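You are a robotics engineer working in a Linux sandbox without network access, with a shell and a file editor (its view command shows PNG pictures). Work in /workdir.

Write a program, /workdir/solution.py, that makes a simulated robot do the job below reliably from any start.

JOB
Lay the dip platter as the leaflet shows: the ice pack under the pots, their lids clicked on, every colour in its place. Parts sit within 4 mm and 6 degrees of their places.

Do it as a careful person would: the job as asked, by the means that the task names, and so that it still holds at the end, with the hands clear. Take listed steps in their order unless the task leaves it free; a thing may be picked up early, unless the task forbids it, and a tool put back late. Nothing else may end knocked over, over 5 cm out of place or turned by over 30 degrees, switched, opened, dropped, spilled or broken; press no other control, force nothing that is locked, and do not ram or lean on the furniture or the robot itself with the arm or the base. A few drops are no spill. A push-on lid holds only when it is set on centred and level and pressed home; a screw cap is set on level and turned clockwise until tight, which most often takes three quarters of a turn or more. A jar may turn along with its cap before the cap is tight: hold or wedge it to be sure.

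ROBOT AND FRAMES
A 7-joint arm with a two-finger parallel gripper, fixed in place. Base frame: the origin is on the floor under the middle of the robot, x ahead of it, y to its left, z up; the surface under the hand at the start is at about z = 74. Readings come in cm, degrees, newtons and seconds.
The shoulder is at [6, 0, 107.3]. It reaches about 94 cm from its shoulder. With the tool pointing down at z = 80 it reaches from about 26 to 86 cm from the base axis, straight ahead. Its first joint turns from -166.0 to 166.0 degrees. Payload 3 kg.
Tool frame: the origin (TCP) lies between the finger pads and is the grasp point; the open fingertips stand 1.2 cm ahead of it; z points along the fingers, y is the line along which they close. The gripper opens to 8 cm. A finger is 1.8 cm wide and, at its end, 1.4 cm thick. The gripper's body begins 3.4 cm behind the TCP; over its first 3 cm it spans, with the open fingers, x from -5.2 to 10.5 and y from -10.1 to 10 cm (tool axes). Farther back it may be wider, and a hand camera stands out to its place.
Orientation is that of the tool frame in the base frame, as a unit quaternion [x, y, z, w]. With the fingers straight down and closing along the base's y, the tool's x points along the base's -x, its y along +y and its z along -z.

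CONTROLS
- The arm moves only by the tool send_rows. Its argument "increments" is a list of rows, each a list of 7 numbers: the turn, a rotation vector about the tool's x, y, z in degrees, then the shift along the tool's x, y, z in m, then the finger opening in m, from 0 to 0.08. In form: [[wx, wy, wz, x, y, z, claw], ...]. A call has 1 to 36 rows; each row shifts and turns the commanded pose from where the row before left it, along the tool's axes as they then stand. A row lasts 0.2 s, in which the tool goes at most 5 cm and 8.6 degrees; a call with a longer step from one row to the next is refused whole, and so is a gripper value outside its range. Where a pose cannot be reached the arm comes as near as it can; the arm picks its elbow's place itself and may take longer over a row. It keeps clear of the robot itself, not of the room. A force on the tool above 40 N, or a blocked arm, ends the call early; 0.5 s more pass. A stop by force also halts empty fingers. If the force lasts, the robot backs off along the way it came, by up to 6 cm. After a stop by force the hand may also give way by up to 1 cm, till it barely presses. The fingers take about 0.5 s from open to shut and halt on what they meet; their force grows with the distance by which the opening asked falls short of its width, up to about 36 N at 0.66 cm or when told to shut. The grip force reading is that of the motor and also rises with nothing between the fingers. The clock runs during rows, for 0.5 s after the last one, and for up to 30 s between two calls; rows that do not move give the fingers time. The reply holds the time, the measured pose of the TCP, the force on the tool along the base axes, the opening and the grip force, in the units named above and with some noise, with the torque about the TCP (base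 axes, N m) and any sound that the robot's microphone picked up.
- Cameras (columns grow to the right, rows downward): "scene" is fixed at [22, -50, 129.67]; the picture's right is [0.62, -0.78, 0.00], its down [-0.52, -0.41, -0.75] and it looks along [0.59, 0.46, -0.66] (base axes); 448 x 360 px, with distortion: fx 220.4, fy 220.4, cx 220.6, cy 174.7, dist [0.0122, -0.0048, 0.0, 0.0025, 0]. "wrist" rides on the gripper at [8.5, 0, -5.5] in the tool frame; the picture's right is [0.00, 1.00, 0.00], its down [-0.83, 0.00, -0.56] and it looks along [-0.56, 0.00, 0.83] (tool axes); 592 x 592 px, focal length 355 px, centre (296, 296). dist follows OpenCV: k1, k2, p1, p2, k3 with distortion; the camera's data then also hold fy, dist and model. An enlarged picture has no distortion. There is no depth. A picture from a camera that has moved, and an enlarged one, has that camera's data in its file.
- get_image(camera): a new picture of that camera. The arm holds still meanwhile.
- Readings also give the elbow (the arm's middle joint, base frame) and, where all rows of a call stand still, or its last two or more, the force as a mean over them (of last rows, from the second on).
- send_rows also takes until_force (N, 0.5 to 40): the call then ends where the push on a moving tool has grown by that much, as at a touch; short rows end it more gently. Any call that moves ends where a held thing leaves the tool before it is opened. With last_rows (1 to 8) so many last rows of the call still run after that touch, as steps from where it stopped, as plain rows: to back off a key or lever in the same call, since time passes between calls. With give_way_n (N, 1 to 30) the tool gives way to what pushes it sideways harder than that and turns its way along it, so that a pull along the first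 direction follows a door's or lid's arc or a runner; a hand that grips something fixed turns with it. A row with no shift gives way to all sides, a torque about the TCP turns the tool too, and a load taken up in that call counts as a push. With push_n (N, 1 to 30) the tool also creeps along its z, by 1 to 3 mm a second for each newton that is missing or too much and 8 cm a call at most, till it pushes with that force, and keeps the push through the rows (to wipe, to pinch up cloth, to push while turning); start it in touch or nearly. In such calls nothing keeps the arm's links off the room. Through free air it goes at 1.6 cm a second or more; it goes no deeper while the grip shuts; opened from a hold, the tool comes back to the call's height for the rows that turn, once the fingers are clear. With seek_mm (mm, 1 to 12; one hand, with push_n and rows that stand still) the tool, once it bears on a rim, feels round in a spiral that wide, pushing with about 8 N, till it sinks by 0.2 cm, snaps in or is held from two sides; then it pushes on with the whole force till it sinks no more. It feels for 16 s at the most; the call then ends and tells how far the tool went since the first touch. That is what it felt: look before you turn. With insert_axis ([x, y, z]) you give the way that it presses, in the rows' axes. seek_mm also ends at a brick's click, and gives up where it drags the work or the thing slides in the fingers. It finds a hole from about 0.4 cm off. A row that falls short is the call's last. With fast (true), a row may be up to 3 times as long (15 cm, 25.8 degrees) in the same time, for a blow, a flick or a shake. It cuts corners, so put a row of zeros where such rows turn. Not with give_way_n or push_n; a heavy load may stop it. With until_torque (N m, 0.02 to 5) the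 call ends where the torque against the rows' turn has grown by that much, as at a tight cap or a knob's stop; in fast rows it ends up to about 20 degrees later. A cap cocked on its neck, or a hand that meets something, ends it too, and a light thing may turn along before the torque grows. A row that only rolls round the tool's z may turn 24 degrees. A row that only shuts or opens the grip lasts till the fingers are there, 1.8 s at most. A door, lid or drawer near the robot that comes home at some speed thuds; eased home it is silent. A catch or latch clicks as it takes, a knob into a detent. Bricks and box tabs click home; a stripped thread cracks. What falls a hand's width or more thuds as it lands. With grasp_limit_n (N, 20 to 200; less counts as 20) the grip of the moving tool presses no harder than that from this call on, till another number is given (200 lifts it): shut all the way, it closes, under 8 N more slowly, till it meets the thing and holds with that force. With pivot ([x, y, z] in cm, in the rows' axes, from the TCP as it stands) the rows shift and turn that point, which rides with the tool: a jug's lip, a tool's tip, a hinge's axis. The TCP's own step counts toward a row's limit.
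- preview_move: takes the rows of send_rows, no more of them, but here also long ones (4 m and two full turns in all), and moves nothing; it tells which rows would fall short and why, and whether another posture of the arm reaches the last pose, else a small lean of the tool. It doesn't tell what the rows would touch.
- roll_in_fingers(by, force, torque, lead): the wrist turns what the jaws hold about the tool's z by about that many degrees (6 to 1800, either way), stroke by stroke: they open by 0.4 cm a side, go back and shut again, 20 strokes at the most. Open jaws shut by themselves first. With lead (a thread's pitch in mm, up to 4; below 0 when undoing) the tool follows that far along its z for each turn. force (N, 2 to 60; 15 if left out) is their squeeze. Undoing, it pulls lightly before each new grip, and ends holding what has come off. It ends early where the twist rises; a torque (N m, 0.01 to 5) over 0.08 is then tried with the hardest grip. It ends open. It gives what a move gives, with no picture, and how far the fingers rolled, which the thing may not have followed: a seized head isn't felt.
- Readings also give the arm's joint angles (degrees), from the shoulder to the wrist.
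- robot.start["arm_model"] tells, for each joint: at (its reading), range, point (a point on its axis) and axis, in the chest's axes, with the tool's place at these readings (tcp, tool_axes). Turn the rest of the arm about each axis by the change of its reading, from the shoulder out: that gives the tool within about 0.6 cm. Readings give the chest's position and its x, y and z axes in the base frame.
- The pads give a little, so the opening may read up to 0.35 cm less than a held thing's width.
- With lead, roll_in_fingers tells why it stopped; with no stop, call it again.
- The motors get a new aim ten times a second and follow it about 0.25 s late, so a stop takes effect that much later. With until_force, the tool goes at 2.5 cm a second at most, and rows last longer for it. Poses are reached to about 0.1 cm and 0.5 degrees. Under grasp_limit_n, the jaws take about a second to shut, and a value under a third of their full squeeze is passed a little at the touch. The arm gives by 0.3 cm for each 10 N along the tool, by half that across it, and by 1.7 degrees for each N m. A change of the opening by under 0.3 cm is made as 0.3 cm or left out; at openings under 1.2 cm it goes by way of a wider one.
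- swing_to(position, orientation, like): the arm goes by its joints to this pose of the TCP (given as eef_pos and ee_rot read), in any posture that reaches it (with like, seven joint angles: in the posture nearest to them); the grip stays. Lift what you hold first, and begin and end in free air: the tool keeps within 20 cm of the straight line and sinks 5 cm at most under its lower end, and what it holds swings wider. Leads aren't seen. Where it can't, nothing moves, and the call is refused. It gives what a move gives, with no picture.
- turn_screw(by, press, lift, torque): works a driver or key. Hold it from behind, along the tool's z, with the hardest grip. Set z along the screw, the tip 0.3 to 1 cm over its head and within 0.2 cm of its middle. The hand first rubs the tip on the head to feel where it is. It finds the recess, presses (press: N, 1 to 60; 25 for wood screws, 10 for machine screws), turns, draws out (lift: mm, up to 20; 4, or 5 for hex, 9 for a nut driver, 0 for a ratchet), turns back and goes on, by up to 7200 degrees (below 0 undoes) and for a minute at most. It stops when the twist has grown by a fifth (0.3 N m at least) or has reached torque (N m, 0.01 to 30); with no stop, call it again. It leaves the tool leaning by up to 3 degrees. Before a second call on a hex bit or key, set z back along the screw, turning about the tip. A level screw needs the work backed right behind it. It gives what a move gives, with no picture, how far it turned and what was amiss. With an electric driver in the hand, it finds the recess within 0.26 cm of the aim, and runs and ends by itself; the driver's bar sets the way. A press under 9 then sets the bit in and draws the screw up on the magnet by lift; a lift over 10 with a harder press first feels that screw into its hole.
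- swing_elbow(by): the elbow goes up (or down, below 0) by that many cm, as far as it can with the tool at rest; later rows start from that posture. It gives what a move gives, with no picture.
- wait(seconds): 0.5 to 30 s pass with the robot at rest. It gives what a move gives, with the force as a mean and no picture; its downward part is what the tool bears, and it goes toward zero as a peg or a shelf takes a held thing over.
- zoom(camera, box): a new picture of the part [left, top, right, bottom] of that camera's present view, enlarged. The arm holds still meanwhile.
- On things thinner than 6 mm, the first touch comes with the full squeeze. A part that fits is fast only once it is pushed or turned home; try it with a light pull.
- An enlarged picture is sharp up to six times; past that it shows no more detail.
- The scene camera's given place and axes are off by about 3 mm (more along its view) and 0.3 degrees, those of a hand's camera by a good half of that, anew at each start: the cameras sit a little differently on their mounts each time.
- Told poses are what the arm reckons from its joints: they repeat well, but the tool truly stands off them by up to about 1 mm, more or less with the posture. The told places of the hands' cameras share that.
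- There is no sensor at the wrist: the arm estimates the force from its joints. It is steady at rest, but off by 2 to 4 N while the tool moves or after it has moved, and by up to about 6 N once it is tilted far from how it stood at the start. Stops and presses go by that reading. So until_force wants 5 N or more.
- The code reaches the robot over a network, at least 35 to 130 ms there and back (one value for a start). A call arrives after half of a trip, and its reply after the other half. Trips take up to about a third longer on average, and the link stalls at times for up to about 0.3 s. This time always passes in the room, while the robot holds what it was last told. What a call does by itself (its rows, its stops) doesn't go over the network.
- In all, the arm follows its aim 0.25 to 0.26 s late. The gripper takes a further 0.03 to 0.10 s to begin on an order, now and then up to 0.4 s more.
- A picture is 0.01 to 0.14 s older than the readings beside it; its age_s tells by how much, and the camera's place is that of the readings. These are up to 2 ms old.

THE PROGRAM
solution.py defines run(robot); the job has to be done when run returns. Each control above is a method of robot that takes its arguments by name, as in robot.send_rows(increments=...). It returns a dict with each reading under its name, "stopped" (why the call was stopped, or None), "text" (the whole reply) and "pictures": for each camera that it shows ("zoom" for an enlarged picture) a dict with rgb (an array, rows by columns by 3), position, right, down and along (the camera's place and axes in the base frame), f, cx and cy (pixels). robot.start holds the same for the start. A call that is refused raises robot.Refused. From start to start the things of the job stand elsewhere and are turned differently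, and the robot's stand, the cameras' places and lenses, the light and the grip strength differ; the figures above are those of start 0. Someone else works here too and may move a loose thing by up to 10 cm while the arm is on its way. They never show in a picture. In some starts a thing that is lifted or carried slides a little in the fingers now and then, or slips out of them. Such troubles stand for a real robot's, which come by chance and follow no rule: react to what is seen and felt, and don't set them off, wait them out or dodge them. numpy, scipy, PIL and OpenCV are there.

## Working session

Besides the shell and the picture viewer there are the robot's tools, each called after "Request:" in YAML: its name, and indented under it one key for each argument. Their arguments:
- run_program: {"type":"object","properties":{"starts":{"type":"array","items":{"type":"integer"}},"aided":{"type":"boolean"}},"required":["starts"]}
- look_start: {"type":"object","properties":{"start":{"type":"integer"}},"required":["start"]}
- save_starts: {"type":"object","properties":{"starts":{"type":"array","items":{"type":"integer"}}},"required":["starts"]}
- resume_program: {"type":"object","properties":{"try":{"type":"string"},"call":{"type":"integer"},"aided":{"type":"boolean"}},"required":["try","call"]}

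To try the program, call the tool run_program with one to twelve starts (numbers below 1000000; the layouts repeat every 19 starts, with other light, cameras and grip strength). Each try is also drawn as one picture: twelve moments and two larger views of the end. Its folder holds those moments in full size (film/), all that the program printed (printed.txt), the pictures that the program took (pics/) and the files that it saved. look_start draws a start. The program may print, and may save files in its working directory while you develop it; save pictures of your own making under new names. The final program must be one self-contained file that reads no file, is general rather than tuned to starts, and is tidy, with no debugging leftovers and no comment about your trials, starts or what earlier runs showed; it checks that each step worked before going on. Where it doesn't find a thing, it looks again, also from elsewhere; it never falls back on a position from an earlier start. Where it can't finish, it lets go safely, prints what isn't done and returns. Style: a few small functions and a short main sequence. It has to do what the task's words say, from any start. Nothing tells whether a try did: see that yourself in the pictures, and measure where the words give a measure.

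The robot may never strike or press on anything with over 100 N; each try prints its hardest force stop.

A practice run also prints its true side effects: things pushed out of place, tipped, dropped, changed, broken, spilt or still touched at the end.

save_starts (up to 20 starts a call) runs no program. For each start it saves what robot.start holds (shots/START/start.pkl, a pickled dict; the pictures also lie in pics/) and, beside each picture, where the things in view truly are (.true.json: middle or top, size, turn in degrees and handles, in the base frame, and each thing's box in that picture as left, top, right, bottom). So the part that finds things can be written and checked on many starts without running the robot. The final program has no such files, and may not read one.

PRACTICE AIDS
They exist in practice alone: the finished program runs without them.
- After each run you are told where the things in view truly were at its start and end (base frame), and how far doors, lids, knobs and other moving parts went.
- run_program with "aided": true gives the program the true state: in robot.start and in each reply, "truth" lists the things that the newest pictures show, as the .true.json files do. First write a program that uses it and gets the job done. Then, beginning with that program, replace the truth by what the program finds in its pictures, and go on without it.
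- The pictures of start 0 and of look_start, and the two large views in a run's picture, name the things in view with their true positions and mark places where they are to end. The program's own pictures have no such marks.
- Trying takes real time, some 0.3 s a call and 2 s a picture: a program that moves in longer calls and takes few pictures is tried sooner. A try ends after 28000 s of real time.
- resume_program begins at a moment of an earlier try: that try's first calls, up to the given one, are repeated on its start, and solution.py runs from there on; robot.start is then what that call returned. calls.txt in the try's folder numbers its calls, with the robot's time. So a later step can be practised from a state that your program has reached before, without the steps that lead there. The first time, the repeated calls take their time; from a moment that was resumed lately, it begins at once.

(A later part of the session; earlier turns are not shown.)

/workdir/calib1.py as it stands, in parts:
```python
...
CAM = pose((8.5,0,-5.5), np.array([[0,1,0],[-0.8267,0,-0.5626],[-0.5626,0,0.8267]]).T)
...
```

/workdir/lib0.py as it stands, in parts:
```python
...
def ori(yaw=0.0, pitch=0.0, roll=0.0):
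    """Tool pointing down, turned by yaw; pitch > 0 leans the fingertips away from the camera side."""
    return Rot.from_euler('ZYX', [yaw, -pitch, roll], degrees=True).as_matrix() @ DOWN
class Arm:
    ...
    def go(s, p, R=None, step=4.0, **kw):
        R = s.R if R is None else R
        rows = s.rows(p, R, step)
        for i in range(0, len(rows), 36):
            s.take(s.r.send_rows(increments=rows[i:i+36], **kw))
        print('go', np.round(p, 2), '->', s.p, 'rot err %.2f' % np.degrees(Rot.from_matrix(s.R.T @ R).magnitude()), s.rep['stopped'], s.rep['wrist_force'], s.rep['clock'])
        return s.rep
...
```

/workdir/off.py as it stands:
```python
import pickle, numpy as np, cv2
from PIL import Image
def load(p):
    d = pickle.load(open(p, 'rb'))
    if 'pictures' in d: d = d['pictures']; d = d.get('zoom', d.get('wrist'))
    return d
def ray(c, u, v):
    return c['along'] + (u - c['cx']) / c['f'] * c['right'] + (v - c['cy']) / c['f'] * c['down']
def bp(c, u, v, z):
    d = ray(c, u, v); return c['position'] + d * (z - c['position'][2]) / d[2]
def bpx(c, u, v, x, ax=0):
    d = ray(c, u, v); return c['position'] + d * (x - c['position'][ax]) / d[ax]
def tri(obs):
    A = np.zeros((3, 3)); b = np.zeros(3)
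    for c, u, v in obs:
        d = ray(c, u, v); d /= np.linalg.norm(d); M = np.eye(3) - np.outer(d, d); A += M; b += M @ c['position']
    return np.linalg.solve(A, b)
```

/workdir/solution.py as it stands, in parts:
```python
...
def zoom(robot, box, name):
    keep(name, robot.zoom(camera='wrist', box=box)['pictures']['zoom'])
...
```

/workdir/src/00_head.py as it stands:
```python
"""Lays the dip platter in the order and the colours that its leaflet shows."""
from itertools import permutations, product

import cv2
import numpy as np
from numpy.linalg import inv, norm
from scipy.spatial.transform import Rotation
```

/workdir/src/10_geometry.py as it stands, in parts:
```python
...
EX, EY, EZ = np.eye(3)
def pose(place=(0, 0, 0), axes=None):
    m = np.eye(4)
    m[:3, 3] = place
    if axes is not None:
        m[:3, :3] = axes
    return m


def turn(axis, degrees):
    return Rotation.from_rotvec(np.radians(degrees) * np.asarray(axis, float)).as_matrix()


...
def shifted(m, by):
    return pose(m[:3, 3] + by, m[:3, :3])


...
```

View /workdir/view/a.png

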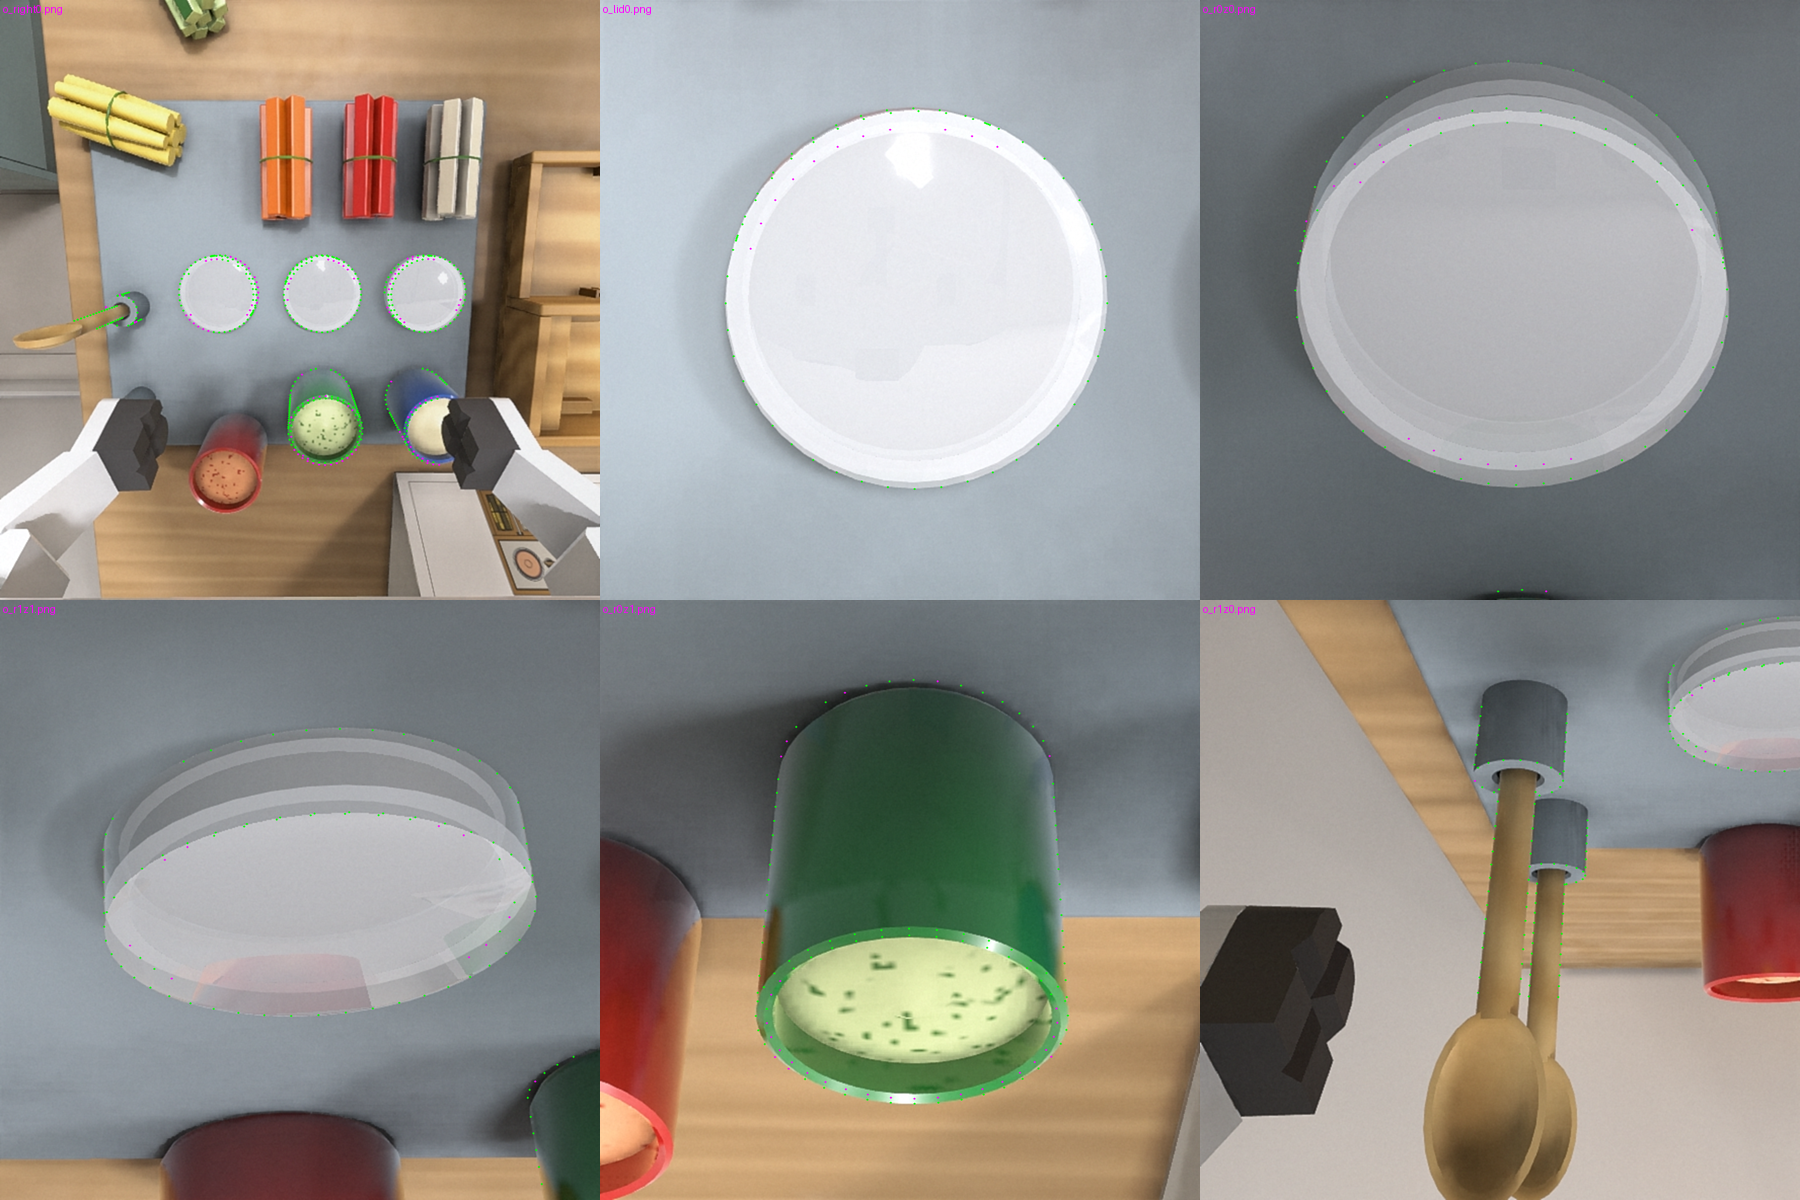

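```bash
cd /workdir && cat > c_finger.py <<'EOF'
from calib1 import *
import pickle,glob
for f in ['leaf','plat','left','right']:
    s=pickle.load(open(f'runs/003_start0/{f}.pkl','rb'))
    if 'ee_rot' in s:
        c=s['pictures']['wrist']; Rt=Rotation.from_quat(s['ee_rot']).as_matrix(); print(Rt.T@(c['position']-s['eef_pos']),Rt.T@c['along'],Rt.T@c['right'])
    else: print(s.keys())
for i in range(6):
    s=pickle.load(open(f'shots/{i}/start.pkl','rb')); c=s['pictures']['wrist']; Rt=Rotation.from_quat(s['ee_rot']).as_matrix(); print(i,Rt.T@(c['position']-s['eef_pos']),Rt.T@c['along'],Rt.T@c['right'])
fix=np.array([-.134,.06,.123,.085,.025,.157])
def cam(c,dy):
    C=shifted(CAM,(0,dy,0))@pose(fix[:3],Rotation.from_rotvec(np.radians(fix[3:])).as_matrix())
    return dict(c,position=C[:3,3],right=C[:3,0],down=C[:3,1],along=C[:3,2])
from off import tri,bpx
R='runs/006_start0/'
Vs={}
for side,s,Vv in [(0,-1,dict(A=(244,202,296,201),B=(315,310,329,308),C=(273,64,273,65),D=(319,65,321,64),E=(174,204,219,204),E2=(188,203,238,202),F=(258,203,308,203),G=(76,411,200,408),H=(186,542,255,543),I=(401,306,412,305),T=(424,66,416,66))),
 (1,1,dict(A=(381,198,331,199),B=(307,306,294,306),C=(350,63,348,64),D=(298,61,300,62),E=(448,199,406,203),F=(367,199,317,201),G=(557,406,429,407),H=(442,535,373,539),I=(221,303,211,304),T=(202,62,204,64)))]:
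    a=cam(load(R+f'f8_{side}.pkl'),-s*4.005); b=cam(load(R+f'f2_{side}.pkl'),-s*1.0)
    for k,(u,v,u2,v2) in Vv.items(): Vs.setdefault(k,[]).append(tri([(a,u,v),(b,u2,v2)])*(1,s,1))
for k,v in Vs.items(): print(k,*v)
b=cam(load(R+'f2_0.pkl'),1.0); a=cam(load(R+'f8_0.pkl'),4.005)
print('bend',bpx(b,28,403,0.95),'crease end',bpx(b,138,400,0.98),'inner end',bpx(b,221,460,-0.85),bpx(a,150,492,-0.85))
# hand body from the scene camera
T=pose((44.42,-32.39,115.28),turn(EZ,-52)@np.diag([-1.,1,-1]))
for n,pts in [('h3',[(88,803-592,1.3),(46,757-592,1.3),(133,762-592,1.3),(95,716-592,1.3),(412,818-592,3),(419,731-592,3),(362,818-592,3),(250,920-592,9),(338,922-592,9),(228,870-592,10),(358,870-592,10),(212,690-592,10),(375,690-592,10)])]:
    c=load(f'runs/004_start0/{n}.pkl'); k=c['rgb'].shape[1]/592
    C=inv(T)@pose(c['position'],np.column_stack([c['right'],c['down'],c['along']])); print('cam in tool',C[:3,3])
    c=dict(c,position=C[:3,3],right=C[:3,0],down=C[:3,1],along=C[:3,2])
    for u,v,y in pts: print((u,v),bpx(c,u*k,v*k,np.sign(C[1,3])*y,1))
T=pose((44.37,-32.52,115.3),turn(EZ,38)@np.diag([-1.,1,-1]))
c=load(f'runs/004_start0/h0.pkl'); k=c['rgb'].shape[1]/592
C=inv(T)@pose(c['position'],np.column_stack([c['right'],c['down'],c['along']])); c=dict(c,position=C[:3,3],right=C[:3,0],down=C[:3,1],along=C[:3,2])
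for u,v,x in [(100,248,2),(490,250,2),(72,218,2),(517,220,2),(60,90,2.5),(531,90,2.5),(253,260,11),(328,260,11),(226,70,0),(362,70,0),(181,30,0),(535,20,0),(37,50,0)]: print((u,v),bpx(c,u*k,v*k,x,0))
EOF
python3 c_finger.py
```

```text
dict_keys(['stopped', 'text', 'taken', 'truth', 'pictures'])
dict_keys(['stopped', 'text', 'taken', 'truth', 'pictures'])
dict_keys(['stopped', 'text', 'taken', 'truth', 'pictures'])
dict_keys(['stopped', 'text', 'taken', 'truth', 'pictures'])
0 [ 8.55  0.03 -5.5 ] [-0.563  0.001  0.827] [ 0.001  1.    -0.   ]
1 [ 8.551  0.05  -5.473] [-0.563  0.001  0.826] [-0.     1.    -0.001]
2 [ 8.519 -0.003 -5.487] [-0.561 -0.001  0.828] [-0.     1.     0.001]
3 [ 8.54 -0.04 -5.5 ] [-0.563  0.001  0.827] [-0.001  1.    -0.002]
4 [ 8.58  0.03 -5.46] [-0.562  0.     0.827] [0. 1. 0.]
5 [ 8.47   0.036 -5.48 ] [-0.561 -0.001  0.828] [-0.002  1.    -0.   ]
A [ 0.893  0.906 -0.54 ] [ 0.86   0.94  -0.512]
B [-0.893  0.807 -0.524] [-0.909  0.827 -0.506]
C [0.733 1.445 1.096] [0.775 1.449 1.045]
D [0.778 0.948 1.056] [0.689 0.993 1.145]
E [ 0.726  1.62  -0.453] [ 0.676  1.649 -0.418]
E2 [ 0.843  1.42  -0.515]
F [ 0.841  0.811 -0.521] [ 0.852  0.817 -0.521]
G [ 0.939  1.297 -2.209] [ 1.021  1.249 -2.246]
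H [-1.07   1.165 -2.347] [-1.037  1.164 -2.339]
I [-0.952  0.01  -0.461] [-0.974  0.03  -0.445]
T [0.501 0.019 1.269] [0.68  0.012 1.137]
bend [ 0.95  -2.54  -2.172] crease end [ 0.98  -1.744 -2.167] inner end [-0.85  -1.532 -1.836] [-0.85  -1.533 -2.064]
cam in tool [ -0.074 -28.509 -14.39 ]
(88, 211) [ 9.54  -1.3   -5.244]
(46, 165) [10.902 -1.3   -7.171]
(133, 170) [ 7.171 -1.3   -6.977]
(95, 124) [ 8.419 -1.3   -8.744]
(412, 226) [-4.927 -3.    -5.219]
(419, 139) [-4.754 -3.    -8.592]
(362, 226) [-2.771 -3.    -5.214]
(250, 328) [ 1.76  -9.    -3.604]
(338, 330) [-1.53  -9.    -3.533]
(228, 278) [  2.303 -10.     -6.012]
(358, 278) [ -2.027 -10.     -6.025]
(212, 98) [  2.343 -10.    -11.185]
(375, 98) [ -2.124 -10.    -11.19 ]
(100, 248) [ 2.     9.039 -3.851]
(490, 250) [ 2.    -8.858 -3.807]
(72, 218) [ 2.     9.988 -5.197]
(517, 220) [ 2.    -9.749 -5.156]
(60, 90) [  2.5     9.052 -10.143]
(531, 90) [  2.5    -8.862 -10.163]
(253, 260) [11.     1.339 -7.079]
(328, 260) [11.    -0.959 -7.086]
(226, 70) [  0.      2.928 -10.443]
(362, 70) [  0.     -2.635 -10.448]
(181, 30) [  0.      4.603 -11.765]
(535, 20) [  0.     -9.241 -12.089]
(37, 50) [ -0.     10.487 -11.111]
```

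```bash
cd /workdir && cat > collect.py <<'EOF'
def aimcam(a, S, T, dist, yaw, pitch):
    R = S[:3,:3] @ ori(yaw, pitch)
    a.go(S[:3,:3] @ np.array(T) + S[:3,3] - R @ ALONG * dist - R @ CAM, R)
def pic(a, robot, name):
    c = robot.get_image(camera='wrist')['pictures']['wrist']
    LOG[name] = dict(c, eef=a.p, R=a.R)
    return c
LOG = {}
def run(robot):
    a = Arm(robot)
    T = {t['name']: t for t in robot.start['truth']}
    ice = T['ice pack']; yaw = ice['yaw'] + 90
    S = np.eye(4); S[:3,:3] = Rot.from_euler('z', yaw, degrees=True).as_matrix(); S[:3,3] = np.array([*ice['centre'][:2], 74]) - S[:3,:3] @ [-1.4, 30.5, 0]
    a.go([a.p[0], a.p[1], 112])
    for i, h in enumerate([-40, 5, 50]):
        a.go([6 + 44*np.cos(np.radians(h)), 44*np.sin(np.radians(h)), 116], ori(h, -8)); pic(a, robot, 'high%d' % i)
    aimcam(a, S, [-1, 30, 2], 32, 0, -12); pic(a, robot, 'left')
    aimcam(a, S, [0, 0, 2], 30, 0, -12); pic(a, robot, 'plat')
    aimcam(a, S, [18, 0, 6], 32, 0, 15); c = pic(a, robot, 'leaf')
    LOG['leafz'] = robot.zoom(camera='wrist', box=[116, 116, 476, 476])['pictures']['zoom']
    aimcam(a, S, [2, -30, 2], 34, 0, -12); pic(a, robot, 'right')
    aimcam(a, S, [-18, -30, 2], 36, 0, -25); pic(a, robot, 'front')
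    LOG['S'] = S
    pickle.dump(LOG, open('log.pkl', 'wb'))
EOF
cat lib0.py collect.py > solution.py
```

```text
(no output)
```

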